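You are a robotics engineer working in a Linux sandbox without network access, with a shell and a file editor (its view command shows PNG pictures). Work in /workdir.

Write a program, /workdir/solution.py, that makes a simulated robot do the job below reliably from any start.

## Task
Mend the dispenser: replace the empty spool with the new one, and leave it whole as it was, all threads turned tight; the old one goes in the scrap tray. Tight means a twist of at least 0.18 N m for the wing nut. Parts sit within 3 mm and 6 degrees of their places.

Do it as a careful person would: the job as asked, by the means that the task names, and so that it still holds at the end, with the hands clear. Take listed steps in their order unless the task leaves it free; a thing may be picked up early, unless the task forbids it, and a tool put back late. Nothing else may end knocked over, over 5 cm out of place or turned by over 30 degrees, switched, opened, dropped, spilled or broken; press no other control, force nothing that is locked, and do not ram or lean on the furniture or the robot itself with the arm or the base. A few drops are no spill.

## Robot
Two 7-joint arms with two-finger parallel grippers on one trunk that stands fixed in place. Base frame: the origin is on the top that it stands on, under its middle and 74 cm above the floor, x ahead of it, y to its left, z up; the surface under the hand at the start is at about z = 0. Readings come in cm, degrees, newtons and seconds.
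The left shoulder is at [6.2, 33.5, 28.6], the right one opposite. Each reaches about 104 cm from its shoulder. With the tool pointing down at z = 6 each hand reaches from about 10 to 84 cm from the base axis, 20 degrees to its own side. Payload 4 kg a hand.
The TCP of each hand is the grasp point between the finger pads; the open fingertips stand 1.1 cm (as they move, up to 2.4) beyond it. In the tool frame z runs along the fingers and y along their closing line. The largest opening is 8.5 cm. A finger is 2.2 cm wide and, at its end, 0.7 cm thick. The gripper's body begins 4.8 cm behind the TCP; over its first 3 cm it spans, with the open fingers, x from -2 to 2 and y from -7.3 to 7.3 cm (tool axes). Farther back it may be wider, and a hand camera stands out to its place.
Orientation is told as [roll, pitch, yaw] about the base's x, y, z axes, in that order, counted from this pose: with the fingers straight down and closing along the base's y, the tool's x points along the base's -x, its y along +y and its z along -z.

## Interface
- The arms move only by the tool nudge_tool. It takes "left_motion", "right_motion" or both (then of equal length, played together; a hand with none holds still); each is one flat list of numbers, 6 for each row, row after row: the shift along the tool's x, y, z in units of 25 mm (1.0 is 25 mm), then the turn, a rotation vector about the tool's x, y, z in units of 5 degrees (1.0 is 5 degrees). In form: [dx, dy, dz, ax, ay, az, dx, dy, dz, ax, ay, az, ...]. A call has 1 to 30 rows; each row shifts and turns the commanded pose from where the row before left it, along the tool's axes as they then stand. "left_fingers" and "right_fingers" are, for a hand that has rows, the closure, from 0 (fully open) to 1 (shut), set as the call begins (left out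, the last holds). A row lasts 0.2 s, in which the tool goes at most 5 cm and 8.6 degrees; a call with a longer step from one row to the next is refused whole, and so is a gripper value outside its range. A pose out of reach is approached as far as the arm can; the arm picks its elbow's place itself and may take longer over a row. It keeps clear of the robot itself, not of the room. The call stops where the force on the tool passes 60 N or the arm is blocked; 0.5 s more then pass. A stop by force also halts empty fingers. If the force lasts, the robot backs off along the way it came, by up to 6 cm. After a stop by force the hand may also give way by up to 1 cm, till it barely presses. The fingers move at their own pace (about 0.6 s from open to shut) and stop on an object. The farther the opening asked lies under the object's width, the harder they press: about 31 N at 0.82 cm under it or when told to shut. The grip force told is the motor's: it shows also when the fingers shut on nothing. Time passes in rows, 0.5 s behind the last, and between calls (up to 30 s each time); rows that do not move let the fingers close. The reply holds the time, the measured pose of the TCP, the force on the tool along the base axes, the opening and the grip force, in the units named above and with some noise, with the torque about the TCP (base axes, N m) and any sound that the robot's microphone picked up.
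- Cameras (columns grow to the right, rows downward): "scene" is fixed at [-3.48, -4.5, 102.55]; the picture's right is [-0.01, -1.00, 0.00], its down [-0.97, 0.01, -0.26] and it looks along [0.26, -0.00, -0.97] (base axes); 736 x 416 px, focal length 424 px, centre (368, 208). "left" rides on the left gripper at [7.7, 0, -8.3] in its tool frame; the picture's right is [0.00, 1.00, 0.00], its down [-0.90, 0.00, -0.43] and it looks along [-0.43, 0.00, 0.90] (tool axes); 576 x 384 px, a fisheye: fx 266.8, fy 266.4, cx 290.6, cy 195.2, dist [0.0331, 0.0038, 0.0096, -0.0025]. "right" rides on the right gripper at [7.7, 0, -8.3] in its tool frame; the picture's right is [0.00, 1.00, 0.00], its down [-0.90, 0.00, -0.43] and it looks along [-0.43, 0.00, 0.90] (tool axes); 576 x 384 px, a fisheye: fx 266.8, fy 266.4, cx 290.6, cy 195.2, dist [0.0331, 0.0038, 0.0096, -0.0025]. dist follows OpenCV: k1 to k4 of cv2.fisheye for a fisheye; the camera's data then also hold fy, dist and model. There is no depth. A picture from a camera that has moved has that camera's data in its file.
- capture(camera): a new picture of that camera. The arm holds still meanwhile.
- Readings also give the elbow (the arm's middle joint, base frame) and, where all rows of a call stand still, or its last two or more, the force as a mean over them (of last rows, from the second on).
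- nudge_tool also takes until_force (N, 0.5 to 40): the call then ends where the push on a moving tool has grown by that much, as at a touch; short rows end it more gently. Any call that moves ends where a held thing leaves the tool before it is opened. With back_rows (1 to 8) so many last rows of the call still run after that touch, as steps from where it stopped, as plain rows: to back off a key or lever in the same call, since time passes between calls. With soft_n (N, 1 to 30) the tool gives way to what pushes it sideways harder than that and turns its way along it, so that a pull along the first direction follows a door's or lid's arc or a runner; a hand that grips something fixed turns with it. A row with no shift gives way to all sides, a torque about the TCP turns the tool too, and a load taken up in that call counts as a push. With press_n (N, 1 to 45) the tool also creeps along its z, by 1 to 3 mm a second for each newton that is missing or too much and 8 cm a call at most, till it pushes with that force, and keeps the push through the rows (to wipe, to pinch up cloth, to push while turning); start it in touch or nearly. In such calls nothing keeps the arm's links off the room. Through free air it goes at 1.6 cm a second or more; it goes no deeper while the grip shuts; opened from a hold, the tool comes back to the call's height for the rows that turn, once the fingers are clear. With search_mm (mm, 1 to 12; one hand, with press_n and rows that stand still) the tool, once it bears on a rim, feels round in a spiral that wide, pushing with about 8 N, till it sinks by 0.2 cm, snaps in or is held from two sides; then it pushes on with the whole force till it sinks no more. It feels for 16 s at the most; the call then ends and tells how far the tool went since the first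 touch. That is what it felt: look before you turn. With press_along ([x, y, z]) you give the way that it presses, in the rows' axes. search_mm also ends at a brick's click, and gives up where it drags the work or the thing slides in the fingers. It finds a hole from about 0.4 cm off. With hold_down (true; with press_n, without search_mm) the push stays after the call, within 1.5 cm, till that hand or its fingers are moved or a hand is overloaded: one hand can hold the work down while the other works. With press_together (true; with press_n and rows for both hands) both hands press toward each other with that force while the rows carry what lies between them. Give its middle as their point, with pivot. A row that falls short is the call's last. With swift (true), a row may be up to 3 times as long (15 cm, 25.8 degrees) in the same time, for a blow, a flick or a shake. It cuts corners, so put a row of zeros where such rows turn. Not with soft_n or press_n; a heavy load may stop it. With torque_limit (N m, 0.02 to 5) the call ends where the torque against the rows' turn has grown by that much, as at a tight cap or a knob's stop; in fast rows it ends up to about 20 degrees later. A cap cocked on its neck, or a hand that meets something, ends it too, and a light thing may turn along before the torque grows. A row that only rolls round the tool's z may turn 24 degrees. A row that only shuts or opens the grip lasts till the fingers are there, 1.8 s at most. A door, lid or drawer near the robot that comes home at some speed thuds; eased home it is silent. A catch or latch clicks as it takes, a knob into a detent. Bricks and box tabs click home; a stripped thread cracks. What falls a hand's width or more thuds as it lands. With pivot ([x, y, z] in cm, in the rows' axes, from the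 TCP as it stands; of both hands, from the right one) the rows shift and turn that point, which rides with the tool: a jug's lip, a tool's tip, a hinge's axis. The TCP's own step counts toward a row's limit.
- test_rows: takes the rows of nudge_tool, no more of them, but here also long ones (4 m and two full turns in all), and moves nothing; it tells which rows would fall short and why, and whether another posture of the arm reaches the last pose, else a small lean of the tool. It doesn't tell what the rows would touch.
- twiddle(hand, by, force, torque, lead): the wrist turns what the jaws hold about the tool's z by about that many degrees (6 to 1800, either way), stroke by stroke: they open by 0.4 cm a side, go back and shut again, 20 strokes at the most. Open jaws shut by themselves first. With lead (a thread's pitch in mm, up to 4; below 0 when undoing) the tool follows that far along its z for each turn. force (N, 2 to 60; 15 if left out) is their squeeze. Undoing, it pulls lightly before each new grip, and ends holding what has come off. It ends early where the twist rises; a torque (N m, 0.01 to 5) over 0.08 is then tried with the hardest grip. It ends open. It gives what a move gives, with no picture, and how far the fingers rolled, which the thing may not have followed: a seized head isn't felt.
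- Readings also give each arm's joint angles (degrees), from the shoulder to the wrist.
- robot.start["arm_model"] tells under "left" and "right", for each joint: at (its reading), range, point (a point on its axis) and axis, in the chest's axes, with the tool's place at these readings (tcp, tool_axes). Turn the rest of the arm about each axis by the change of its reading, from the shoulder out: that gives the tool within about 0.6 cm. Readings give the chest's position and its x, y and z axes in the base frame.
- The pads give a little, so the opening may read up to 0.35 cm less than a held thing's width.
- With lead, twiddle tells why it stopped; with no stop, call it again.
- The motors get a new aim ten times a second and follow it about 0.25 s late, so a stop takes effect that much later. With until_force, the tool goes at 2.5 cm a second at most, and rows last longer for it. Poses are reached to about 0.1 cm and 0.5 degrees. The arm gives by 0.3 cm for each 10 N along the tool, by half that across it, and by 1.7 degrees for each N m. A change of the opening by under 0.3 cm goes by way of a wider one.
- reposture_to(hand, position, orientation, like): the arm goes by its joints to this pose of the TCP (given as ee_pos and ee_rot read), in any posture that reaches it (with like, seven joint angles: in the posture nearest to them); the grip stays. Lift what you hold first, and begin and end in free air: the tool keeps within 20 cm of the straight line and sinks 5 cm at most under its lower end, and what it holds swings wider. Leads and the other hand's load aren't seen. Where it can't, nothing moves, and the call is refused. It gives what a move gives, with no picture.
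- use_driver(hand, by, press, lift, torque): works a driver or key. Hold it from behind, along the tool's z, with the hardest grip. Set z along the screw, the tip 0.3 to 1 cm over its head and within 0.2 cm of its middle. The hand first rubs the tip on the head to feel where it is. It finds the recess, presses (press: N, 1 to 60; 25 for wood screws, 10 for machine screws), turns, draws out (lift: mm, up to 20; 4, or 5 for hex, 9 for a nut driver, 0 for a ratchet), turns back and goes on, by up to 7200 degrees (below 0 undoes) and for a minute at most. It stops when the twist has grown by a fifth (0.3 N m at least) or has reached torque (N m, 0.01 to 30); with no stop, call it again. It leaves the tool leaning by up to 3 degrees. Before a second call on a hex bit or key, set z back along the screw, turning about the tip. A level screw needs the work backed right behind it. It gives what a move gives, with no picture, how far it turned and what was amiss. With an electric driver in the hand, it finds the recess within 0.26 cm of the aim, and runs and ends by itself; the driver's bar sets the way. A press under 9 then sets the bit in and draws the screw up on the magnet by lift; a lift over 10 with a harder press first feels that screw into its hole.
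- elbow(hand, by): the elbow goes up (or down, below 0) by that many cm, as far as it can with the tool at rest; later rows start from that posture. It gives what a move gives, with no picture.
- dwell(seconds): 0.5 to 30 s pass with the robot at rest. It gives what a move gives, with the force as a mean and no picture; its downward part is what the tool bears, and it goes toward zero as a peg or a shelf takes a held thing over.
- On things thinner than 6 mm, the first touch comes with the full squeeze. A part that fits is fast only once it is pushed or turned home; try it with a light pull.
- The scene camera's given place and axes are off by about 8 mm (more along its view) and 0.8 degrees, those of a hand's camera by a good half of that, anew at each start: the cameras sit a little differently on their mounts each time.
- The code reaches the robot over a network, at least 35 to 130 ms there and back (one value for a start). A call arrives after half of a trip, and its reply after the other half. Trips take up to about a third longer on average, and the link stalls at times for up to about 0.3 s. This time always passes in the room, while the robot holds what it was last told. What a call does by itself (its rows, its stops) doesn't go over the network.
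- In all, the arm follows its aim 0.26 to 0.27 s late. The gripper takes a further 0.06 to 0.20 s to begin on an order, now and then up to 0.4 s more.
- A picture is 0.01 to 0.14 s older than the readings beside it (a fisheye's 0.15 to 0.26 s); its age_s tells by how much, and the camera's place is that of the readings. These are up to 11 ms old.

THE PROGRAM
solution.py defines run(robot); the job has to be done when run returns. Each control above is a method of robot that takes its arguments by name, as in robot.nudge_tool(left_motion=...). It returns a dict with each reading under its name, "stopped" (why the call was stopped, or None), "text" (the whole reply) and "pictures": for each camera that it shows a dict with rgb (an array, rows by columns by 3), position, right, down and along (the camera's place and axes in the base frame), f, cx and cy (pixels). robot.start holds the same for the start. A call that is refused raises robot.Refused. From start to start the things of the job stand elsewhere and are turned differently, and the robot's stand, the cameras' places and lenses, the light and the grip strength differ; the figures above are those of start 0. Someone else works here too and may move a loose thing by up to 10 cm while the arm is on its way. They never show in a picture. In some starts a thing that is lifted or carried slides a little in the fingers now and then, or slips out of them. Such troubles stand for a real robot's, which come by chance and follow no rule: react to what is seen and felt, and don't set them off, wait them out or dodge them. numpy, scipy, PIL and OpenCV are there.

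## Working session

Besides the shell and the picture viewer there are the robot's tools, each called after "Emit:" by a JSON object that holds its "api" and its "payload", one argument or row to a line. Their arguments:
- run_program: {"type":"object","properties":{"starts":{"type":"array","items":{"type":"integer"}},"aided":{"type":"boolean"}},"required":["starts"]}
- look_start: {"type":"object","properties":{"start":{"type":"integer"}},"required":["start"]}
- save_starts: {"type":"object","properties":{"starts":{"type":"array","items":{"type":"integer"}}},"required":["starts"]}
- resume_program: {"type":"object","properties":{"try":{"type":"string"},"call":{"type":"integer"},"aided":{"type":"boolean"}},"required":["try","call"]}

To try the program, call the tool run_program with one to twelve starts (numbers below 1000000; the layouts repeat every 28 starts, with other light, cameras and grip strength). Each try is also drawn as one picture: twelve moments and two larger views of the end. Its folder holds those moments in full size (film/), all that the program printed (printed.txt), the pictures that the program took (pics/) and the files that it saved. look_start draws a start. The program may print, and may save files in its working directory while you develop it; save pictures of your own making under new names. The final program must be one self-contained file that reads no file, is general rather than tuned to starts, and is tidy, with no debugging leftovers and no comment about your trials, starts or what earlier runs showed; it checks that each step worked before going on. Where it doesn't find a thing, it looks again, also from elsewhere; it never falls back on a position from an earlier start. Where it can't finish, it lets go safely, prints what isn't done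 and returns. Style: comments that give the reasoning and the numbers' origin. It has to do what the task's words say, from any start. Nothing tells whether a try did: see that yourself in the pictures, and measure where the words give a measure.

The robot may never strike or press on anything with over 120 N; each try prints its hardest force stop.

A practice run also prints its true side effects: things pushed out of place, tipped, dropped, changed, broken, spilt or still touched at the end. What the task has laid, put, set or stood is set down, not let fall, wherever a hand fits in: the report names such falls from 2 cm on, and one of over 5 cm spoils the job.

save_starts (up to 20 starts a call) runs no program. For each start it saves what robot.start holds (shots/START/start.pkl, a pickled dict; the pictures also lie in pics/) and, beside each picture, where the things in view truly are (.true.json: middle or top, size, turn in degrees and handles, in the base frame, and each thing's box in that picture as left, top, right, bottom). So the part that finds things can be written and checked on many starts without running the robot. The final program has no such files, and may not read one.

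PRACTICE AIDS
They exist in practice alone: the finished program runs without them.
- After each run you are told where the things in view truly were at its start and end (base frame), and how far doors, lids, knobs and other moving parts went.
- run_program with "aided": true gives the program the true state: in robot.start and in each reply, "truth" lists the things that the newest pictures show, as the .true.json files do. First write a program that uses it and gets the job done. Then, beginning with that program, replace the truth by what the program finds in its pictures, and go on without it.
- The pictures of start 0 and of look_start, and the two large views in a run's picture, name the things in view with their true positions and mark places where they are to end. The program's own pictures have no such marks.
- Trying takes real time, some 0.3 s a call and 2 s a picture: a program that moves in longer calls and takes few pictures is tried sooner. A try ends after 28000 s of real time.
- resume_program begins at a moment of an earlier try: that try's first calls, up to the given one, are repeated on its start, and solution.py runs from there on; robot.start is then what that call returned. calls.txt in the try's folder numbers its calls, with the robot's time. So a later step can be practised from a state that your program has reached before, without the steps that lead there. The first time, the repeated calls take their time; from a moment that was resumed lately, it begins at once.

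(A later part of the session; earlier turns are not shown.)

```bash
        """Masks of the strong colours. The median colour is the table's, so dividing by it takes the cast out."""
        r, g, b = np.moveaxis((self.rgb + 10) / (np.median(self.rgb, axis=(0, 1)) + 10), 2, 0)
        return {"red": r > 1.35 * np.maximum(g, b),
                "green": g > 1.2 * np.maximum(r, b),
                "blue": (b > 1.5 * r) & (b > 1.2 * g)}

    def hints(self, part, spots):
        """A cheap first test: does any of the spots show the part's colour or, for a plain part, a strong edge?"""
        pixels = self.project(spots)[None]
        if part in PLAIN:
            return (np.linalg.norm(self.sample(self.grain, pixels)[..., :2], axis=2) > 0.5).any()
        return self.sample(self.tints[part.tint[0]] & self.clear, pixels).any()

    def share(self, body):
        """How much of the body's silhouette has its part's colour."""
        inside = self.fill(np.zeros_like(self.clear), body.hull, 1) & self.clear
        return self.tints[body.part.tint[0]][inside > 0].sum() / max(inside.sum(), 1)


def best(matches):
    return max(matches, key=lambda match: match.score)


def tinted(views, body):
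    _, low, high = body.part.tint
    return low <= max(view.share(body) for view in views) <= high


def outline(body, eye):
    """Points on the edges of a body that can be seen from the eye, and the stretch of edge that each stands for."""
    part = body.part
    eye = body.R.T @ (eye - body.p)
    points, ways = [], []

    def line(a, b):
        n = math.ceil(math.dist(a, b) / part.spacing / 1.5)
        ways.append(np.tile(np.subtract(b, a), (n, 1)) / n)
        points.append(a + ways[-1] * (np.arange(n)[:, None] + 0.5))

    def circle(r, z, shown):
        out = spokes(max(12, round(2 * np.pi * r / part.spacing)))
        out = out[shown(out @ eye > r)]
        points.append(r * out + z * UP)
        ways.append(out[:, [1, 0, 2]] * [-part.spacing, part.spacing, 0])

    # A drum's silhouette: its rims where just one of side and end faces the eye, and two lines down its side.
    for r, low, high in part.drums:
        circle(r, low, lambda side: side != (eye[2] < low))
        circle(r, high, lambda side: side != (eye[2] > high))
        if math.hypot(*eye[:2]) > r and high - low > part.spacing:
            for sign in (-1, 1):
                angle = math.atan2(eye[1], eye[0]) + sign * math.acos(r / math.hypot(*eye[:2]))
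                line(*[(r * math.cos(angle), r * math.sin(angle), z) for z in (low, high)])
    for r, z in part.rings:
        circle(r, z, np.ones_like)
    for a, b in part.wires:
        line(a, b)

    # A point is hidden if its ray to the eye passes through a drum, taken 0.01 smaller so as not to hide its own rim.
    points, ways = np.concatenate(points), np.concatenate(ways)
    ray = eye - points + 1e-9
    nearest = -(points[:, :2] * ray[:, :2]).sum(1) / (ray[:, :2] ** 2).sum(1)
    seen = np.ones(len(points), bool)
    for r, low, high in part.drums:
        enter, leave = np.sort([(z - points[:, 2]) / ray[:, 2] for z in (low + 0.01, high - 0.01)], axis=0)
        enter = np.maximum(enter, 0)
        closest = points + np.clip(nearest, enter, leave)[:, None] * ray
        seen &= (leave < enter) | (np.hypot(closest[:, 0], closest[:, 1]) > r - 0.01)
    return body.p + points[seen] @ body.R.T, ways[seen] @ body.R.T


def drawn(view, body):
    """The outline's points, their pixels, their normals in the picture, and their shares of the drawn length."""
    points, ways = outline(body, view.eye)
    pixels = view.project(points)
    along = view.project(points + 0.1 * ways) - pixels
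    length = np.linalg.norm(along, axis=1) + 1e-9
    return points, pixels, along[:, ::-1] * [1, -1] / length[:, None], length / length.sum()


def agreement(grain, normals):
    """1 for a strong edge along the outline, -1 for one across it, 0 for none."""
    x, y = normals[..., 0], normals[..., 1]
    return grain[..., 0] * (x * x - y * y) + grain[..., 1] * 2 * x * y


def slide(view, body, half=0.0):
    """The best match of the body within `half` cm of its place, in level steps of 2 pixels (an edge's width).

    Up to 40 % of the outline may be hidden without lowering the score.
    """
    points, pixels, normals, weight = drawn(view, body)
    per_cm = np.array([view.project(points + step) - pixels for step in np.eye(3)[:2]], np.float32)
    ticks = np.linspace(-half, half, 1 + 2 * math.ceil(half * np.abs(per_cm).max() / 2.0))
    shifts = np.stack(np.meshgrid(ticks, ticks), -1).reshape(-1, 2)
    grain = view.sample(view.grain, pixels + np.tensordot(shifts, per_cm, 1))
    score = agreement(grain, normals) @ weight / np.maximum(grain[..., 2] @ weight, 0.6)
    return Match(float(score.max()), body.shifted(at(shifts[score.argmax()], 0)))


def sweep(view, body, half):
    """Like slide, for every heading that looks different. The steps move the outline by at most a few pixels."""
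    if body.part is TRAY:
        yaws = np.arange(0, 90, 7.5)
    elif body.part is NUT:
        yaws = range(0, 360 if 20 < body.lean < 160 else 180, 15)
    else:
        yaws = [0] if body.upright else range(0, 180, 12)
    return best(slide(view, body.rotated(turned(yaw * UP)), half) for yaw in yaws)


def bearing_of(views, body, axis):
    """By how much the body has to be turned about an upright axis to match best."""
    def score(yaw):
        turn = turned(yaw * UP)
        swung = Body(body.part, axis + turn @ (body.p - axis), turn @ body.R)
        return sum(slide(view, swung).score for view in views)

    return max(range(0, 360, 4), key=score)


def edges(view, body, reach):
    """For the outline's points, the real edge within `reach` pixels: strong, running the right way, and near.

    Returns the points, the edges' pixels (to a fraction, by a parabola through the peak), normals and weights.
    """
    points, pixels, normals, weight = drawn(view, body)
    steps = np.arange(-reach - 1, reach + 1.1, 0.5)
    line = pixels[:, None] + normals[:, None] * steps[:, None]
    shades = view.sample(view.shades, line)
    slope = np.linalg.norm(shades[:, 2:] - shades[:, :-2], axis=2)
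    before, peak, after = slope[:, :-2], slope[:, 1:-1], slope[:, 2:]
    steps = steps[2:-2]
    agree = agreement(view.sample(view.grain, line[:, 2:-2]), normals[:, None])
    merit = np.sqrt(peak) * agree * (peak >= before) * (peak > after) * (1 - 0.6 * (steps / reach) ** 2)
    pick = np.arange(len(points)), merit.argmax(1)
    offset = steps[pick[1]] + 0.25 * (after - before)[pick] / ((2 * peak - before - after)[pick] + 1e-6)
    good = (merit[pick] > 0) & (agree[pick] > 0.3)
    found = pixels + normals * offset[:, None]
    return points[good], found[good], normals[good], (weight / weight.max() * agree[pick])[good]


def fit(views, body, give, reaches=(3, 2), mount=None):
    """Pull the body's outline onto the edges in all views, looking less far with each of the `reaches`.

    `give` tells how far the body may be off along and about x, y and z; 0 fixes that freedom. With `mount`, the
    camera's correction is fitted too, in place. The score is the views' median, as one of them may be blocked.
    """
    give = np.r_[give, np.zeros(6) if mount is None else MOUNT_PLAY]
    free = give > 0
    first = np.copy(mount)

    def place(x):
        change = np.zeros(12)
        change[free] = x * give[free]
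        if mount is not None:
            mount[:] = first + change[6:]
            for view in views:
                view.remount(mount)
        return body.rotated(turned(change[3:6])).shifted(change[:3])

    def misses(x, found, scale):
        now, out = place(x), [0.5 * x]  # a weak pull towards the first guess
        for view, (local, pixels, normals, weight) in zip(views, found):
            miss = ((view.project(now.p + local @ now.R.T) - pixels) * normals).sum(1)
            out.append(np.sign(miss) * scale * np.sqrt(weight * np.log1p((miss / scale) ** 2)))  # Cauchy's loss
        return np.concatenate(out)

    x = np.zeros(free.sum())
    for reach in reaches:
        now = place(x)
        found = [((points - now.p) @ now.R, *rest) for points, *rest in (edges(view, now, reach) for view in views)]
        x = least_squares(misses, x, args=(found, 0.3 * reach), method="lm", xtol=1e-3, ftol=1e-3).x
    now = place(x)
    return Match(float(np.median([slide(view, now).score for view in views])), now)
E
cat > src/d_arm.py <<'E'


# ---------------------------------------------------------------------------------------------------------------------
# The arm
# ---------------------------------------------------------------------------------------------------------------------

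TOOL_DOWN = np.diag([-1.0, 1.0, -1.0])  # the tool's axes at orientation [0, 0, 0]
OPEN = 8.5  # the largest finger gap
HIGH = 38.0  # a height of the TCP at which the hand and its load clear everything on the table
WRIST = 30.95  # from the TCP back to the wrist's centre, by the arm model
SPAN = 25.5, 72.0  # from shoulder to wrist, with the elbow at its stop and nearly straight, by the arm model


class Pose(namedtuple("Pose", "p yaw tilt", defaults=(0.0,))):
    """A pose of the TCP with a level closing line.

    The yaw is not wrapped, as it also tells which way round the wrist turns. The tilt is about the closing line:
    above 0 it lowers the hand camera, below 0 the wrist.
    """

    @property
    def R(self):
        return Rotation.from_euler("yz", [-self.tilt, self.yaw], degrees=True).as_matrix() @ TOOL_DOWN

    def raised(self, by):
        return self._replace(p=self.p + by * UP)

    def lifted_to(self, z):
        return self.raised(max(0, z - self.p[2]))

    def carry(self, held):
        """From the tool's frame to the base's."""
        return Body(held.part, self.p + self.R @ held.p, self.R @ held.R)

    def take(self, body):
        """From the base's frame to the tool's."""
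        return Body(body.part, self.R.T @ (body.p - self.p), self.R.T @ body.R)


def fingertip(gap):
    """How far the fingertips stand beyond the TCP: the ends are from the robot's description, the rest measured."""
    return float(np.interp(gap, [1.7, 3.6, 5.4, 7.0, 8.5], [2.4, 2.35, 2.05, 1.65, 1.1]))


def hand(gap):
    """Points around the hand in the tool's frame: two blocks each for fingers, linkages, body, camera and wrist.

    A block runs between two rectangles (x from, x to, y from, y to, z). Fingers and body are as the robot's
    description gives them; the rest is taken generously.
    """
    tip, half = fingertip(gap), gap / 2
    blocks = [((-1.15, 1.15, half, half + 0.8, tip), (-1.15, 1.15, half, half + 1.7, tip - 3.8)),
              ((-1.5, 1.5, half, half + 2.6, tip - 3.4), (-2, 2, min(half, 1), 7.3, -4.8)),
              ((-2, 2, 0, 7.3, -4.8), (-2, 2, 0, 7.3, -7.8)),
              ((5, 9, 0, 4.5, -8.3), (5, 9, 0, 4.5, -11)),
              ((-4.5, 4.5, 0, 4.5, -9), (-4.5, 4.5, 0, 4.5, -25))]
    return np.array([[(x, side * y, z) for x0, x1, y0, y1, z in np.linspace(*block, 3)
                      for x in (x0, (x0 + x1) / 2, x1) for y in (y0, (y0 + y1) / 2, y1)]
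                     for block in blocks for side in (-1, 1)])


class Arm:
    """Absolute poses on top of the robot's relative rows: `pose` is the commanded one, `p` and `R` the measured."""

    def __init__(self, robot, side):
        self.robot, self.side, self.reading = robot, side, robot.start
        model = robot.start["arm_model"][side]
        self.shoulder = at(model["point"][0], robot.start["chest position"][2])
        self.roll_sign = -np.sign(np.dot(model["axis"][6], model["tool_axes"][2]))
        self.resync()

    def read(self, name):
        return np.array(self.reading[f"{self.side}_{name}"], float)

    @property
    def p(self):
        return self.read("ee_pos")

    @property
    def R(self):
        return Rotation.from_euler("xyz", self.read("ee_rot"), degrees=True).as_matrix() @ TOOL_DOWN

    @property
    def gap(self):
        return float(self.read("finger_gap"))

    @property
    def twist(self):
        """The yaw, counted from the middle of the last joint's range of 175 either way."""
        return self.pose.yaw - self.yaw_for(self.pose.p, 0)

    @property
    def wound(self):
        """Whether the posture is far from the plain one, with the elbow up and the whole arm in one upright plane."""
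        joints = self.read("joint angles")
        return abs(joints[0] - self.bearing(self.p)) > 70 or abs(joints[4]) > 45 or joints[5] < 20

    def carries(self, held):
        """As Pose.carry, for the measured pose."""
        return Body(held.part, self.p + self.R @ held.p, self.R @ held.R)

    def takes(self, body):
        """As Pose.take, for the measured pose."""
        return Body(body.part, self.R.T @ (body.p - self.p), self.R.T @ body.R)

    def bearing(self, p):
        return math.degrees(math.atan2(p[1] - self.shoulder[1], p[0] - self.shoulder[0]))

    def yaw_for(self, p, twist):
        return self.bearing(p) - 180 + twist

    def span(self, pose):
        return np.linalg.norm(pose.p - WRIST * pose.R[:, 2] - self.shoulder)

    def resync(self):
        """Go on from the measured pose, as the robot does after a stop. The last joint tells the yaw's whole turns."""
        R = self.R
        yaw = math.degrees(math.atan2(-R[0, 1], R[1, 1]))
        near = self.yaw_for(self.p, self.roll_sign * self.read("joint angles")[6])
        self.aim = self.p, R
        self.pose = Pose(self.p, near + wrap(yaw - near), math.degrees(math.asin(-R[2, 0])))

    def path(self, a, b, step, turn):
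        """Poses from a to b, at most `step` and `turn` apart, on an arc round the shoulder so as to keep off it."""
        ends = [(apart(p, self.shoulder), math.radians(self.bearing(p)), p[2], yaw, tilt) for p, yaw, tilt in (a, b)]
        out, around, rise, yaw, tilt = np.subtract(*ends)
        length = math.hypot(out, around * max(ends[0][0], ends[1][0]), rise)
        n = max(1, math.ceil(length / step - 1e-6), math.ceil(math.hypot(yaw, tilt) / turn - 1e-6))
        return [Pose(at(self.shoulder, z) + [r * math.cos(angle), r * math.sin(angle), 0], yaw, tilt)
                for r, angle, z, yaw, tilt in np.linspace(*ends, n + 1)[1:]]

    def rows(self, poses):
        """The poses as nudge_tool's rows, in its units of 2.5 cm and 5 degrees."""
        (p, R), rows = self.aim, []
        for pose in poses:
            rows += [*(R.T @ (pose.p - p) / 2.5), *(Rotation.from_matrix(R.T @ pose.R).as_rotvec(degrees=True) / 5)]
            p, R = pose.p, pose.R
        return [float(value) for value in rows]

    def reaches(self, pose):
        """Ask the robot whether it can go up, across and down to the pose."""
        z = max(pose.p[2], self.pose.p[2], 25)
        poses = [self.pose.lifted_to(z)]
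        poses += self.path(poses[0], pose.lifted_to(z), 12, 30) + [pose]
        return "fall short" not in self.robot.test_rows(**{f"{self.side}_motion": self.rows(poses)})["text"]

    def follow(self, poses, gap=None, **options):
        """Play the poses, 30 to a call. False if the arm stopped or fell short."""
        if gap is not None:
            options[f"{self.side}_fingers"] = float(np.clip(1 - gap / OPEN, 0, 1))
        for first in range(0, len(poses), 30):
            batch = poses[first:first + 30]
            self.reading = self.robot.nudge_tool(**{f"{self.side}_motion": self.rows(batch)}, **options)
            self.pose, self.aim = batch[-1], (batch[-1].p, batch[-1].R)
            done = not self.reading["stopped"] and "out of reach" not in self.reading["text"]
            if not done or "press_n" in options:
                self.resync()
            if not done:
                return False
        return True

    def move(self, *stops, step=2.5, turn=8.4, still=0, **options):
        """Go by way of the stops and rest for `still` rows. The turn is just under a row's limit of 8.6."""
        poses = [self.pose]
        for stop in stops:
            poses += self.path(poses[-1], stop, step, turn)
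        return self.follow(poses[1:] + poses[-1:] * still, **options)

    def go(self, *stops, **options):
        """A move that has to arrive."""
        if not self.move(*stops, **options):
            stop = self.reading["stopped"]
            raise Trouble(stop) if stop else OutOfReach("a place is out of reach")

    def settle(self):
        """Aim past the pose by most of what is missing, till the tool is within 0.08 cm across and 0.2 in height."""
        for _ in range(4):
            miss = self.p - self.pose.p
            if np.linalg.norm(miss * [1, 1, 0.4]) < 0.08:
                break
            self.aim = self.pose.p + 0.6 * miss, self.pose.R
            self.follow([self.pose] * 2)

    def grip(self, gap):
        self.follow([self.pose] * 3, gap)  # three rows are the 0.6 s that the fingers need

    def feel(self, depth, force=4):
        """Go down by `depth` at most; True at a touch. A stop comes 0.25 s late, so the last 1.2 cm are slow."""
        near = self.pose.raised(-max(0, depth - 1.2))
        poses = self.path(self.pose, near, 0.5, 8) + self.path(near, self.pose.raised(-depth), 0.15, 8)
        return not self.follow(poses, until_force=force)

    def unwind(self):
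        """Return to the plain posture. Steep tilts and long ways wind the arm up till a joint is at its end."""
        if not self.wound:
            return
        self.move(self.pose.lifted_to(HIGH))
        if self.p[2] > HIGH - 8:  # reposturing may sink the tool by 5 cm, so it is not done lower down
            with suppress(self.robot.Refused):
                self.reading = self.robot.reposture_to(
                    hand=self.side, position=self.p.tolist(), orientation=[0, 0, wrap(self.yaw_for(self.p, 0))],
                    like=[self.bearing(self.p), 10, 0, 90, 0, 80, 0])
            self.resync()
E
cat > src/e_bench.py <<'E'


# ---------------------------------------------------------------------------------------------------------------------
# The bench: where the parts are, and where there is room
# ---------------------------------------------------------------------------------------------------------------------

CELL = 0.25  # of the map: about a pixel in the survey's pictures
FAR = 62.0  # the hand keeps to this side of x = FAR, as a plain wall behind the table would not show in the map
# Whatever is not seen to be bare table is taken for the worst thing on it: the leaflet, which is 27 high and leans
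# back by 1 in 2.7.
TALL, STEEP = 27.0, 2.7


class Bench:
    """The known bodies, and a map of how deep each place lies inside the bare table (below 0: outside it)."""

    def __init__(self, shoulders):
        self.corner = np.array([-25.0, -115.0])  # the map covers all that the right arm reaches
        self.cells = at(self.corner, 0) + np.moveaxis(np.mgrid[:420, :660, :1][..., 0], 0, -1) * CELL
        self.core = np.zeros(self.cells.shape[:2], bool)
        self.depth = np.full(self.core.shape, -99, np.float32)
        # Obstacles are upright columns (x, y, radius, top). These are the scene camera's mast and the arms' mounts.
        self.robot = [(2, 0, 7, 110)] + [(x, y, 5.5, 36) for x, y, _ in shoulders]
        self.bodies = {}

    def around(self, place, radius):
        return np.linalg.norm(self.cells[..., :2] - place[:2], axis=2) < radius

    @staticmethod
    def inside(mask):
        """How far each cell lies inside the mask."""
        return cv2.distanceTransform(np.uint8(mask), cv2.DIST_L2, 5) * CELL

    def survey(self, views):
        """Add to the map what has neither edges nor colour and is joined to the table around the dispenser.

        Patches have to be 3 cm wide, so that the table does not leak through a gap in an edge into something else
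        that is plain; afterwards they are grown back. Known things count as bare here: they have their own columns.
        """
        for view in views:
            pixels = view.project(self.cells)
            grain = view.sample(view.grain, pixels)
            coloured = view.sample(np.float32(sum(view.tints.values())), pixels) > 0.1
            plain = (np.hypot(grain[..., 0], grain[..., 1]) < 0.5) & (grain[..., 2] > 0.9) & ~coloured
            plain &= self.around(view.eye, 1.3 * view.eye[2])  # farther out, the view is too slanted to trust
            _, patches = cv2.connectedComponents(np.uint8(self.inside(plain) > 1.5))
            joined = patches[self.core | self.around(self.bodies[FOOT].p, 10)]
            self.core |= np.isin(patches, joined[joined > 0])
        bare = self.inside(~self.core) <= 2.1
        for x, y, radius, _ in self.robot:
            bare |= self.around(np.array([x, y]), radius + 2)
        for body in self.bodies.values():
            corners = np.rint((body.hull[:, 1::-1] - self.corner[::-1]) / CELL).astype(np.int32)
            outside = cv2.fillConvexPoly(np.ones(bare.shape, np.uint8), cv2.convexHull(corners), 0)
            bare |= self.inside(outside) < 1.5
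        self.depth = np.maximum(self.depth, self.inside(bare) - self.inside(~bare) - 0.6)  # 0.6 was grown in excess

    def bare(self, points):
        cells = np.clip(np.rint((points[:, :2] - self.corner) / CELL), 0, np.subtract(self.depth.shape, 1))
        return self.depth[tuple(cells.astype(int).T)]

    def amid_table(self, body):
        """Whether there is table around the body, as there is not around its picture on the leaflet."""
        return np.mean(self.bare(body.middle + (body.part.width / 2 + 4) * spokes(24)) > -0.7) > 0.3

    def fixtures(self):
        """The columns of the dispenser (foot, collar, spindle, guide post) and of the tray's walls."""
        columns = []
        if foot := self.bodies.get(FOOT):
            x, y, _ = foot.p
            columns += [(x, y, 6.5, FLOORS[FOOT]), (x, y, 2, SEAT[OLD]), (x, y, 0.5, SPINDLE),
                        (*(foot.p + POST * foot.R[:, 0])[:2], 0.8, 6.2)]
        if tray := self.bodies.get(TRAY):
            walls = [tray.p + tray.R @ p for a, b in TRAY.wires for p in np.linspace(a, b, 15)]
            columns += [(x, y, 0.6, TRAY.height) for x, y, _ in walls]
        return columns

    def loose(self, without):
        return [body for part, body in self.bodies.items() if part in LOOSE and part is not without]

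    def room(self, points, without=None, above=0.0):
        """How far each point is from the nearest obstacle, leaving out one part and what is no higher than `above`."""
        loose = [(*body.middle[:2], max(apart(p, body.middle) for p in body.hull), body.top)
                 for body in self.loose(without)]
        z, columns = points[:, 2], np.array(self.robot + self.fixtures() + loose)
        columns = columns[columns[:, 3] > above + 0.1]
        unknown = np.maximum(self.bare(points) + z / STEEP, z - TALL)
        known = np.maximum(cdist(points[:, :2], columns[:, :2]) - columns[:, 2], z[:, None] - columns[:, 3])
        return np.min([unknown, known.min(1), FAR - points[:, 0]], axis=0)

    def others(self, part, floor):
        """Hulls of the known things that stand up from `floor` and whose edges could be taken for the part's."""
        hulls = [body.hull for body in self.loose(part) if body.top > floor + 0.5]
        if part in PLAIN:
            hulls += [drum((x, y), radius, floor, top) for x, y, radius, top in self.fixtures() if top > floor + 0.5]
        return hulls

    def floors(self, spots, part):
        """The height at which the part would rest at each of the spots."""
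        z = np.zeros(len(spots))
        for other, body in self.bodies.items():
            if part in LOOSE and other not in (part, NUT) and body.upright:
                over = np.linalg.norm((spots - body.middle)[:, :2], axis=1) < other.width / 2
                z = np.maximum(z, over * FLOORS.get(other, body.top))
        return z

    def on_spindle(self, body):
        return apart(body.middle, self.bodies[FOOT].p) < 1 and body.bottom > 1.7

    def perch(self, body):
        """How high up a body lies that is not on the spindle. The higher, the less likely it is to have stayed."""
        return 0 if self.on_spindle(body) else body.bottom

    def move_dispenser(self, place):
        by = at(place, 0) - self.bodies[FOOT].p
        for part in [part for part, body in self.bodies.items() if part is FOOT or self.on_spindle(body)]:
            self.bodies[part] = self.bodies[part].shifted(by)
E
sed -n '/^    def candidates/,/^    # Survey/p' src/f_job.py
```

```text
      6   heard: thud
      1    heard: 
      1    
    def candidates(self, views, part, centre, radius):
        tiles = [tile for tile in at(centre, 0) + 6 * lattice(radius // 6) if apart(tile, centre) < radius + 3 and self.in_reach(tile)]

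        def rank(match):
            score, body = match
            perch = np.interp(self.bench.perch(body), [0.1, 0.4, 9], [0, 0.15, 0.3])
            return score + 0.3 * self.bench.amid_table(body) - perch - 0.2 * apart(body.middle, centre) / radius

        found = [match for view in views for match in self.matches(view, part, tiles, 3.2)
                 if match.score > 0.6 * part.least and self.plausible([view], match.body)]
        return [body for _, body in sorted(found, key=rank, reverse=True)]

    def plausible(self, views, body):
        if not tinted(views, body):
            return False
        if body.part not in PLAIN or self.bench.on_spindle(body):
            return True
        return self.bench.amid_table(body) and self.could_be(body.part, body.middle[None])[0]

    def refined(self, views, body):
        views = self.unmixed(views, body.part, body.bottom)
        if body.part not in LOOSE:
            return fit(views, body, [1, 1, 0, 0, 0, 5], reaches=(4, 3, 2))
        if body.lean < 20 or body.part is NUT:
            return fit(views, body, [0.5, 0.5, 0.4, 6, 6, 10], reaches=(4, 3, 2))
        return fit(views, body, [0.5, 0.5, 0.6, 15, 15, 10], reaches=(8, 5, 3, 2))

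    def inspect(self, guess):
        part = guess.part
        self.arm.unwind()
        views = [self.look_from(at(guess.middle, guess.top + 3 + part.width), twist) for twist in self.twists(-75, 0, 75)]
        starts = [match for view in views for match in self.matches(view, part, [guess.middle], 1.5 + part.width / 2)]
        starts.sort(key=lambda match: -match.score)
        fits = [self.refined(views, body) for _, body in starts[:8]]
        fits = [match for match in fits if self.plausible(views, match.body)
                and match.score >= part.least + 0.1 * (self.bench.perch(match.body) > 3)]
        if not fits:
            return None
        self.bodies[part] = self.steadied(best(fits).body)
        self.bench.survey(views)
        return self.bodies[part]

    def steadied(self, body):
        if body.lean > 90 and body.part is not NUT:
            body = body.rotated(turned(180 * body.R[:, 0]))
        if body.lean > 12:
            return body
        floor = self.seats[body.part] if self.bench.on_spindle(body) else self.bench.floors(body.middle[None], body.part)[0]
        z = floor if abs(body.p[2] - floor) < 0.6 else body.p[2]
        return resting(body.part, at(body.middle, z), (0, body.heading))

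    def lookouts(self, centre):
        middle = self.bodies[FOOT].p if FOOT in self.bodies else centre
        places = [at(centre, 18), at(middle, 32)] + [at(middle + 24 * way, 24) for way in spokes(6)]
        for place in filter(self.in_reach, places):
            self.arm.unwind()
            yield [self.look_from(place, twist) for twist in self.twists(-85, 85)], place, place[2] + 6

    def guesses(self, part, centre, first):
        tried = []
        for views, place, radius in chain(first, self.lookouts(centre)):
            enough = len(tried) + 3
            for guess in self.candidates(views, part, place, radius):
                missed = sum(math.dist(guess.middle, p) < 2 for p, _ in self.misses)
                if len(tried) < enough and missed < 3 and all(math.dist(guess.middle, p) > 3 for p in tried):
                    tried.append(guess.middle)
                    yield guess
        raise Missing(f"the {part.name} is nowhere to be seen")

    def find(self, part, centre, first=()):
        return next(filter(None, map(self.inspect, self.guesses(part, centre, first))))

    def recheck(self, view, body):
        score, seen = best([slide(view, body, 1.2), sweep(view, body, 1.2)])
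        score, seen = fit([view], seen, [0.4, 0.4, 0, 0, 0, 8])
        return seen if score >= 0.85 * body.part.least and tinted([view], seen) else None

    # Survey
```

```bash
cd /workdir && wc -l src/* && cat src/build.sh && cat src/a_head.py src/b_parts.py
```

```text
   76 src/a_head.py
  112 src/b_parts.py
    2 src/build.sh
  249 src/c_vision.py
  203 src/d_arm.py
  117 src/e_bench.py
  603 src/f_job.py
   87 src/z_debug.py
   25 src/z_exp.py
   26 src/z_fault.py
    2 src/z_p.py
 1502 total
#!/bin/bash
cd /workdir/src; cat a_head.py b_parts.py c_vision.py d_arm.py e_bench.py f_job.py "$@" > ../solution.py; python -m py_compile ../solution.py && wc -l ../solution.py; rm -rf ../__pycache__
"""Mend the dispenser: wing nut and brake disc off, empty spool into the scrap tray, new spool, disc and nut back on.

The right arm does the work and the left one keeps out of its way. Every part is known by its shape alone and is
located by fitting its outline to hand-camera pictures; no place is known beforehand. Each step is checked by the
finger gap, the force or a picture, and a part that has been moved or has slipped is searched for and taken again.

Lengths are in cm, angles in degrees, forces in N and torques in N m, all in the base frame unless said otherwise.
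"""
import math
from collections import namedtuple
from contextlib import suppress
from dataclasses import dataclass
from functools import cached_property
from itertools import chain

import cv2
import numpy as np
from scipy.ndimage import maximum_filter1d
from scipy.optimize import least_squares
from scipy.spatial.distance import cdist
from scipy.spatial.transform import Rotation


class Trouble(Exception):
    """A step did not work."""


class OutOfReach(Trouble):
    """The arm fell short of a pose without touching anything."""


class Missing(Trouble):
    """A whole search did not bring a thing into view."""


# ---------------------------------------------------------------------------------------------------------------------
# Geometry
# ---------------------------------------------------------------------------------------------------------------------

UP = np.array([0.0, 0.0, 1.0])


def wrap(angle, period=360.0):
    return (angle + period / 2) % period - period / 2


def at(xy, z):
    """The point at height z over the given one."""
    return np.array([xy[0], xy[1], z], float)


def turned(vector):
    """The matrix of a rotation vector."""
    return Rotation.from_rotvec(vector, degrees=True).as_matrix()


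def apart(a, b):
    """Distance as seen from above."""
    return math.dist(a[:2], b[:2])


def spokes(n):
    """n level unit vectors, evenly spread."""
    angle = np.arange(n) * 2 * np.pi / n
    return np.column_stack([np.cos(angle), np.sin(angle), 0 * angle])


def drum(place, radius, low, high):
    """Points on the two rims of an upright cylinder."""
    return np.vstack([at(place, z) + radius * spokes(16) for z in (low, high)])


def lattice(n):
    """The level points with whole x and y from -n to n."""
    ticks = np.arange(-n, n + 1)
    return np.array([(x, y, 0) for x in ticks for y in ticks], float)


# ---------------------------------------------------------------------------------------------------------------------
# The parts. Their sizes are measured on the parts themselves, in close pictures and by the finger gap.
# ---------------------------------------------------------------------------------------------------------------------

@dataclass(eq=False)
class Part:
    """A shape in its own frame: the origin is the middle of its underside and z is its axis."""
    name: str
    height: float
    width: float  # across its round body; what the fingers shut on when it stands upright
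    least: float  # the lowest score of a fit that is believed: about 2/3 of what the part scores in clear view
    drums: list = ()  # solid cylinders: radius, lowest z, highest z
    rings: list = ()  # other round edges, such as the mouth of a bore: radius, z
    wires: list = ()  # straight edges: two ends
    leans: list = ((0, 0),)  # the ways it can come to rest: lean of its axis, and spin about that axis
    tint: tuple = ("blue", 0.0, 1.0)  # a colour, and the least and most of its silhouette that has this colour

    @cached_property
    def hull(self):
        """Points that enclose the part."""
        rims = [drum((0, 0), *size) for size in self.drums]
        return np.vstack([*rims, np.reshape(self.wires, (-1, 3)), 0 * UP, self.height * UP])

    @cached_property
    def spacing(self):
        """The step between outline samples, such that large and small parts get about equally many."""
        return 0.1 + 0.035 * np.ptp(self.hull, axis=0).max()


class Body(namedtuple("Body", "part p R")):
    """A part with its origin at p and its axes in the columns of R."""

    @property
    def middle(self):
        return self.p + self.R[:, 2] * self.part.height / 2

    @property
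    def hull(self):
        return self.p + self.part.hull @ self.R.T

    @property
    def bottom(self):
        return self.hull[:, 2].min()

    @property
    def top(self):
        return self.hull[:, 2].max()

    @property
    def lean(self):
        return math.degrees(math.acos(np.clip(self.R[2, 2], -1, 1)))

    @property
    def upright(self):
        """Standing, if perhaps on something uneven: the next way for any part to rest is at a lean of 50."""
        return self.lean < 20

    @property
    def heading(self):
        return math.degrees(math.atan2(self.R[1, 0], self.R[0, 0]))

    def shifted(self, by):
        return self._replace(p=self.p + by)

    def rotated(self, turn):
        """Turned about its middle."""
        return Body(self.part, self.middle + turn @ (self.p - self.middle), turn @ self.R)

    def put(self, place):
        """Moved so that its middle is over the place and its lowest point is level with it."""
        return self.shifted(place - at(self.middle, self.bottom))


def resting(part, place, lean=(0, 0)):
    return Body(part, np.zeros(3), Rotation.from_euler("zx", lean[::-1], degrees=True).as_matrix()).put(place)


WING = [(0.9, 1.03), (1.8, 2.2), (2.1, 2.1), (2.2, 1.5), (1.7, 0.6), (0.9, 0.15)]  # corners: radius, z
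WINGS = [((side * a[0], y, a[1]), (side * b[0], y, b[1]))
         for a, b in zip(WING, WING[1:]) for side in (-1, 1) for y in (-0.17, 0.17)]
FLANGES = [(2.81, 0.15, 0.3), (2.81, 5.5, 5.65)]
BORES = [(0.6, 0.0), (0.6, 5.8)]
RIM = [(7, 7, 2.5), (7, -7, 2.5), (-7, -7, 2.5), (-7, 7, 2.5)]
ROLLING = [(0, 0), (90, 0)]
# The nut rests on its hub, on the slope of one wing, on its side either way, on the hub's edge and both wing tips,
# or upside down.
TUMBLING = [(0, 0), (50, 90), (90, 20), (90, -20), (122, 0), (180, 0)]

# The two spools have the same flanges; the blue cord tells them apart.
FOOT = Part("dispenser", 1.5, 13.0, 0.4, [(6.48, 0.55, 1.13)], tint=("red", 0.3, 1))
NEW = Part("new spool", 5.8, 5.6, 0.45, FLANGES + [(2.5, 0.3, 5.5)], BORES, leans=ROLLING, tint=("blue", 0.02, 1))
OLD = Part("empty spool", 5.8, 5.6, 0.4, FLANGES + [(1.0, 0.3, 5.5)], BORES, leans=ROLLING, tint=("blue", 0, 0.02))
DISC = Part("brake disc", 1.2, 3.7, 0.42, [(1.84, 0.0, 1.1)], [(0.55, 0.0), (0.55, 1.1)], leans=ROLLING)
NUT = Part("wing nut", 2.2, 1.75, 0.34, [(0.9, 0.0, 1.03)], [(0.44, 0.0), (0.44, 1.03), (0.9, 1.03)], WINGS, TUMBLING)
TRAY = Part("scrap tray", 2.5, 14.0, 0.35, wires=list(zip(RIM, RIM[1:] + RIM[:1])), tint=("green", 0.25, 1))
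EYE = Part("guide eye", 0.3, 1.6, 0, [(0.8, 0.0, 0.3)], [(0.5, 0.15)])

LOOSE = (NEW, OLD, DISC, NUT)
PLAIN = (OLD, DISC, NUT)  # with no colour of their own to know them by

# Heights over the table on the assembled dispenser.
SPINDLE = 9.8  # the tip of the spindle
SEAT = {OLD: 2.1, NEW: 2.1, DISC: 7.9, NUT: 9.1}  # the undersides of the parts on it
FLOORS = {FOOT: 1.55, TRAY: 0.4}  # what a part lies on when it is on the foot or in the tray
POST, EYE_LEVEL = 5.4, 4.4  # the cord's guide eye: from the spindle, and the height of its lower rim
PITCH = 0.125  # of the spindle's thread

# The dispenser as it stands at the outset, with the top of the nut's hub but without the wings, whose turn is unknown.
STACK = Part("dispenser", 10.2, 13.0, 0.4, tint=("red", 0.2, 1), rings=[(0.44, 10.13), (0.9, 10.13)], drums=[
    *FOOT.drums, *[(r, low + SEAT[part], high + SEAT[part]) for part in (OLD, DISC) for r, low, high in part.drums]])
```

```bash
cd /workdir && cat src/c_vision.py
```

```text
# ---------------------------------------------------------------------------------------------------------------------
# Seeing. Brightness and colour cast vary, so a part is scored by how well the directions of the edges in a picture
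# agree with its outline (1 is perfect, 0 is chance). Colour only confirms.
# ---------------------------------------------------------------------------------------------------------------------

Match = namedtuple("Match", "score body")

# How far a hand camera may sit from where it is said to be, along and about its own axes: the robot's description
# gives a good half of 0.8 cm (most along the view) and of 0.8 degrees.
MOUNT_PLAY = [0.4, 0.4, 0.6, 0.5, 0.5, 0.5]


class View:
    """A picture with its camera corrected by `mount`, and with the `hidden` hulls blanked out."""

    def __init__(self, picture, mount, hidden=()):
        self.picture, self.mount, self.hidden = picture, mount, list(hidden)
        self.rgb = cv2.GaussianBlur(picture["rgb"].astype(np.float32), (0, 0), 0.6)  # against the sensor's noise
        self.remount(mount)
        self.clear = np.zeros(self.rgb.shape[:2], np.uint8)
        self.clear[3:-3, 3:-3] = 1  # the filters are wrong along the border
        for points in hidden:
            self.fill(self.clear, points, 0)

    def remount(self, mount):
        told = np.array([self.picture[name] for name in ("right", "down", "along")], float)
        self.eye = self.picture["position"] + told.T @ mount[:3]
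        self.axes = turned(mount[3:]) @ told

    def without(self, hulls):
        return View(self.picture, self.mount, self.hidden + hulls)

    def project(self, points):
        """Pixels of points. The angle off the axis is capped outside the picture, so that nothing folds back in."""
        pic = self.picture
        local = (points - self.eye) @ self.axes.T
        off = np.hypot(local[..., 0], local[..., 1]) + 1e-9
        angle = np.minimum(np.arctan2(off, local[..., 2]), 1.4)
        if pic.get("model") == "fisheye":
            radius = angle * np.polyval([*pic["dist"][::-1], 1], angle**2)
        else:
            radius = np.tan(angle)
        scale = [pic["f"], pic.get("fy", pic["f"])]
        return local[..., :2] * (radius / off)[..., None] * scale + [pic["cx"], pic["cy"]]

    def fill(self, mask, points, value):
        return cv2.fillConvexPoly(mask, cv2.convexHull(np.rint(self.project(points)).astype(np.int32)), value)

    @staticmethod
    def sample(image, pixels):
        pixels = pixels.astype(np.float32)
        return cv2.remap(image, pixels[..., 0], pixels[..., 1], cv2.INTER_LINEAR)

    @cached_property
    def shades(self):
        """Brightness, red against green, and yellow against blue: an edge between equally bright colours counts too."""
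        return cv2.transform(self.rgb, np.array([[0.33, 0.33, 0.33], [0.7, -0.7, 0], [0.35, 0.35, -0.7]]))

    @cached_property
    def grain(self):
        """For each pixel, the cosine and sine of twice the gradient's angle, and whether the pixel is clear.

        Doubling the angle makes light-on-dark equal to dark-on-light. The first two fade out for edges weaker than
        twice the picture's median gradient, which is that of noise and of the table's figure.
        """
        gx, gy = (cv2.Sobel(self.shades, cv2.CV_32F, *order) / 8 for order in ((1, 0), (0, 1)))
        xx, xy, yy = (cv2.GaussianBlur(product.sum(2), (0, 0), 0.8) for product in (gx * gx, gx * gy, gy * gy))
        total = xx + yy + (2.0 * math.sqrt(np.median(xx + yy)) + 1.5) ** 2
        return np.dstack([xx - yy, 2 * xy, total]) * (self.clear / total)[..., None]

    @cached_property
    def tints(self):
        """Masks of the strong colours. The median colour is the table's, so dividing by it takes the cast out."""
        r, g, b = np.moveaxis((self.rgb + 10) / (np.median(self.rgb, axis=(0, 1)) + 10), 2, 0)
        return {"red": r > 1.35 * np.maximum(g, b),
                "green": g > 1.2 * np.maximum(r, b),
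                "blue": (b > 1.5 * r) & (b > 1.2 * g)}

    def hints(self, part, spots):
        """A cheap first test: does any of the spots show the part's colour or, for a plain part, a strong edge?"""
        pixels = self.project(spots)[None]
        if part in PLAIN:
            return (np.linalg.norm(self.sample(self.grain, pixels)[..., :2], axis=2) > 0.5).any()
        return self.sample(self.tints[part.tint[0]] & self.clear, pixels).any()

    def share(self, body):
        """How much of the body's silhouette has its part's colour."""
        inside = self.fill(np.zeros_like(self.clear), body.hull, 1) & self.clear
        return self.tints[body.part.tint[0]][inside > 0].sum() / max(inside.sum(), 1)


def best(matches):
    return max(matches, key=lambda match: match.score)


def tinted(views, body):
    _, low, high = body.part.tint
    return low <= max(view.share(body) for view in views) <= high


def outline(body, eye):
    """Points on the edges of a body that can be seen from the eye, and the stretch of edge that each stands for."""
    part = body.part
    eye = body.R.T @ (eye - body.p)
    points, ways = [], []

    def line(a, b):
        n = math.ceil(math.dist(a, b) / part.spacing / 1.5)
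        ways.append(np.tile(np.subtract(b, a), (n, 1)) / n)
        points.append(a + ways[-1] * (np.arange(n)[:, None] + 0.5))

    def circle(r, z, shown):
        out = spokes(max(12, round(2 * np.pi * r / part.spacing)))
        out = out[shown(out @ eye > r)]
        points.append(r * out + z * UP)
        ways.append(out[:, [1, 0, 2]] * [-part.spacing, part.spacing, 0])

    # A drum's silhouette: its rims where just one of side and end faces the eye, and two lines down its side.
    for r, low, high in part.drums:
        circle(r, low, lambda side: side != (eye[2] < low))
        circle(r, high, lambda side: side != (eye[2] > high))
        if math.hypot(*eye[:2]) > r and high - low > part.spacing:
            for sign in (-1, 1):
                angle = math.atan2(eye[1], eye[0]) + sign * math.acos(r / math.hypot(*eye[:2]))
                line(*[(r * math.cos(angle), r * math.sin(angle), z) for z in (low, high)])
    for r, z in part.rings:
        circle(r, z, np.ones_like)
    for a, b in part.wires:
        line(a, b)

    # A point is hidden if its ray to the eye passes through a drum, taken 0.01 smaller so as not to hide its own rim.
    points, ways = np.concatenate(points), np.concatenate(ways)
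    ray = eye - points + 1e-9
    nearest = -(points[:, :2] * ray[:, :2]).sum(1) / (ray[:, :2] ** 2).sum(1)
    seen = np.ones(len(points), bool)
    for r, low, high in part.drums:
        enter, leave = np.sort([(z - points[:, 2]) / ray[:, 2] for z in (low + 0.01, high - 0.01)], axis=0)
        enter = np.maximum(enter, 0)
        closest = points + np.clip(nearest, enter, leave)[:, None] * ray
        seen &= (leave < enter) | (np.hypot(closest[:, 0], closest[:, 1]) > r - 0.01)
    return body.p + points[seen] @ body.R.T, ways[seen] @ body.R.T


def drawn(view, body):
    """The outline's points, their pixels, their normals in the picture, and their shares of the drawn length."""
    points, ways = outline(body, view.eye)
    pixels = view.project(points)
    along = view.project(points + 0.1 * ways) - pixels
    length = np.linalg.norm(along, axis=1) + 1e-9
    return points, pixels, along[:, ::-1] * [1, -1] / length[:, None], length / length.sum()


def agreement(grain, normals):
    """1 for a strong edge along the outline, -1 for one across it, 0 for none."""
    x, y = normals[..., 0], normals[..., 1]
    return grain[..., 0] * (x * x - y * y) + grain[..., 1] * 2 * x * y


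def slide(view, body, half=0.0):
    """The best match of the body within `half` cm of its place, in level steps of 2 pixels (an edge's width).

    Up to 40 % of the outline may be hidden without lowering the score.
    """
    points, pixels, normals, weight = drawn(view, body)
    per_cm = np.array([view.project(points + step) - pixels for step in np.eye(3)[:2]], np.float32)
    ticks = np.linspace(-half, half, 1 + 2 * math.ceil(half * np.abs(per_cm).max() / 2.0))
    shifts = np.stack(np.meshgrid(ticks, ticks), -1).reshape(-1, 2)
    grain = view.sample(view.grain, pixels + np.tensordot(shifts, per_cm, 1))
    score = agreement(grain, normals) @ weight / np.maximum(grain[..., 2] @ weight, 0.6)
    return Match(float(score.max()), body.shifted(at(shifts[score.argmax()], 0)))


def sweep(view, body, half):
    """Like slide, for every heading that looks different. The steps move the outline by at most a few pixels."""
    if body.part is TRAY:
        yaws = np.arange(0, 90, 7.5)
    elif body.part is NUT:
        yaws = range(0, 360 if 20 < body.lean < 160 else 180, 15)
    else:
        yaws = [0] if body.upright else range(0, 180, 12)
    return best(slide(view, body.rotated(turned(yaw * UP)), half) for yaw in yaws)


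def bearing_of(views, body, axis):
    """By how much the body has to be turned about an upright axis to match best."""
    def score(yaw):
        turn = turned(yaw * UP)
        swung = Body(body.part, axis + turn @ (body.p - axis), turn @ body.R)
        return sum(slide(view, swung).score for view in views)

    return max(range(0, 360, 4), key=score)


def edges(view, body, reach):
    """For the outline's points, the real edge within `reach` pixels: strong, running the right way, and near.

    Returns the points, the edges' pixels (to a fraction, by a parabola through the peak), normals and weights.
    """
    points, pixels, normals, weight = drawn(view, body)
    steps = np.arange(-reach - 1, reach + 1.1, 0.5)
    line = pixels[:, None] + normals[:, None] * steps[:, None]
    shades = view.sample(view.shades, line)
    slope = np.linalg.norm(shades[:, 2:] - shades[:, :-2], axis=2)
    before, peak, after = slope[:, :-2], slope[:, 1:-1], slope[:, 2:]
    steps = steps[2:-2]
    agree = agreement(view.sample(view.grain, line[:, 2:-2]), normals[:, None])
    merit = np.sqrt(peak) * agree * (peak >= before) * (peak > after) * (1 - 0.6 * (steps / reach) ** 2)
    pick = np.arange(len(points)), merit.argmax(1)
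    offset = steps[pick[1]] + 0.25 * (after - before)[pick] / ((2 * peak - before - after)[pick] + 1e-6)
    good = (merit[pick] > 0) & (agree[pick] > 0.3)
    found = pixels + normals * offset[:, None]
    return points[good], found[good], normals[good], (weight / weight.max() * agree[pick])[good]


def fit(views, body, give, reaches=(3, 2), mount=None):
    """Pull the body's outline onto the edges in all views, looking less far with each of the `reaches`.

    `give` tells how far the body may be off along and about x, y and z; 0 fixes that freedom. With `mount`, the
    camera's correction is fitted too, in place. The score is the views' median, as one of them may be blocked.
    """
    give = np.r_[give, np.zeros(6) if mount is None else MOUNT_PLAY]
    free = give > 0
    first = np.copy(mount)

    def place(x):
        change = np.zeros(12)
        change[free] = x * give[free]
        if mount is not None:
            mount[:] = first + change[6:]
            for view in views:
                view.remount(mount)
        return body.rotated(turned(change[3:6])).shifted(change[:3])

    def misses(x, found, scale):
        now, out = place(x), [0.5 * x]  # a weak pull towards the first guess
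        for view, (local, pixels, normals, weight) in zip(views, found):
            miss = ((view.project(now.p + local @ now.R.T) - pixels) * normals).sum(1)
            out.append(np.sign(miss) * scale * np.sqrt(weight * np.log1p((miss / scale) ** 2)))  # Cauchy's loss
        return np.concatenate(out)

    x = np.zeros(free.sum())
    for reach in reaches:
        now = place(x)
        found = [((points - now.p) @ now.R, *rest) for points, *rest in (edges(view, now, reach) for view in views)]
        x = least_squares(misses, x, args=(found, 0.3 * reach), method="lm", xtol=1e-3, ftol=1e-3).x
    now = place(x)
    return Match(float(np.median([slide(view, now).score for view in views])), now)
```

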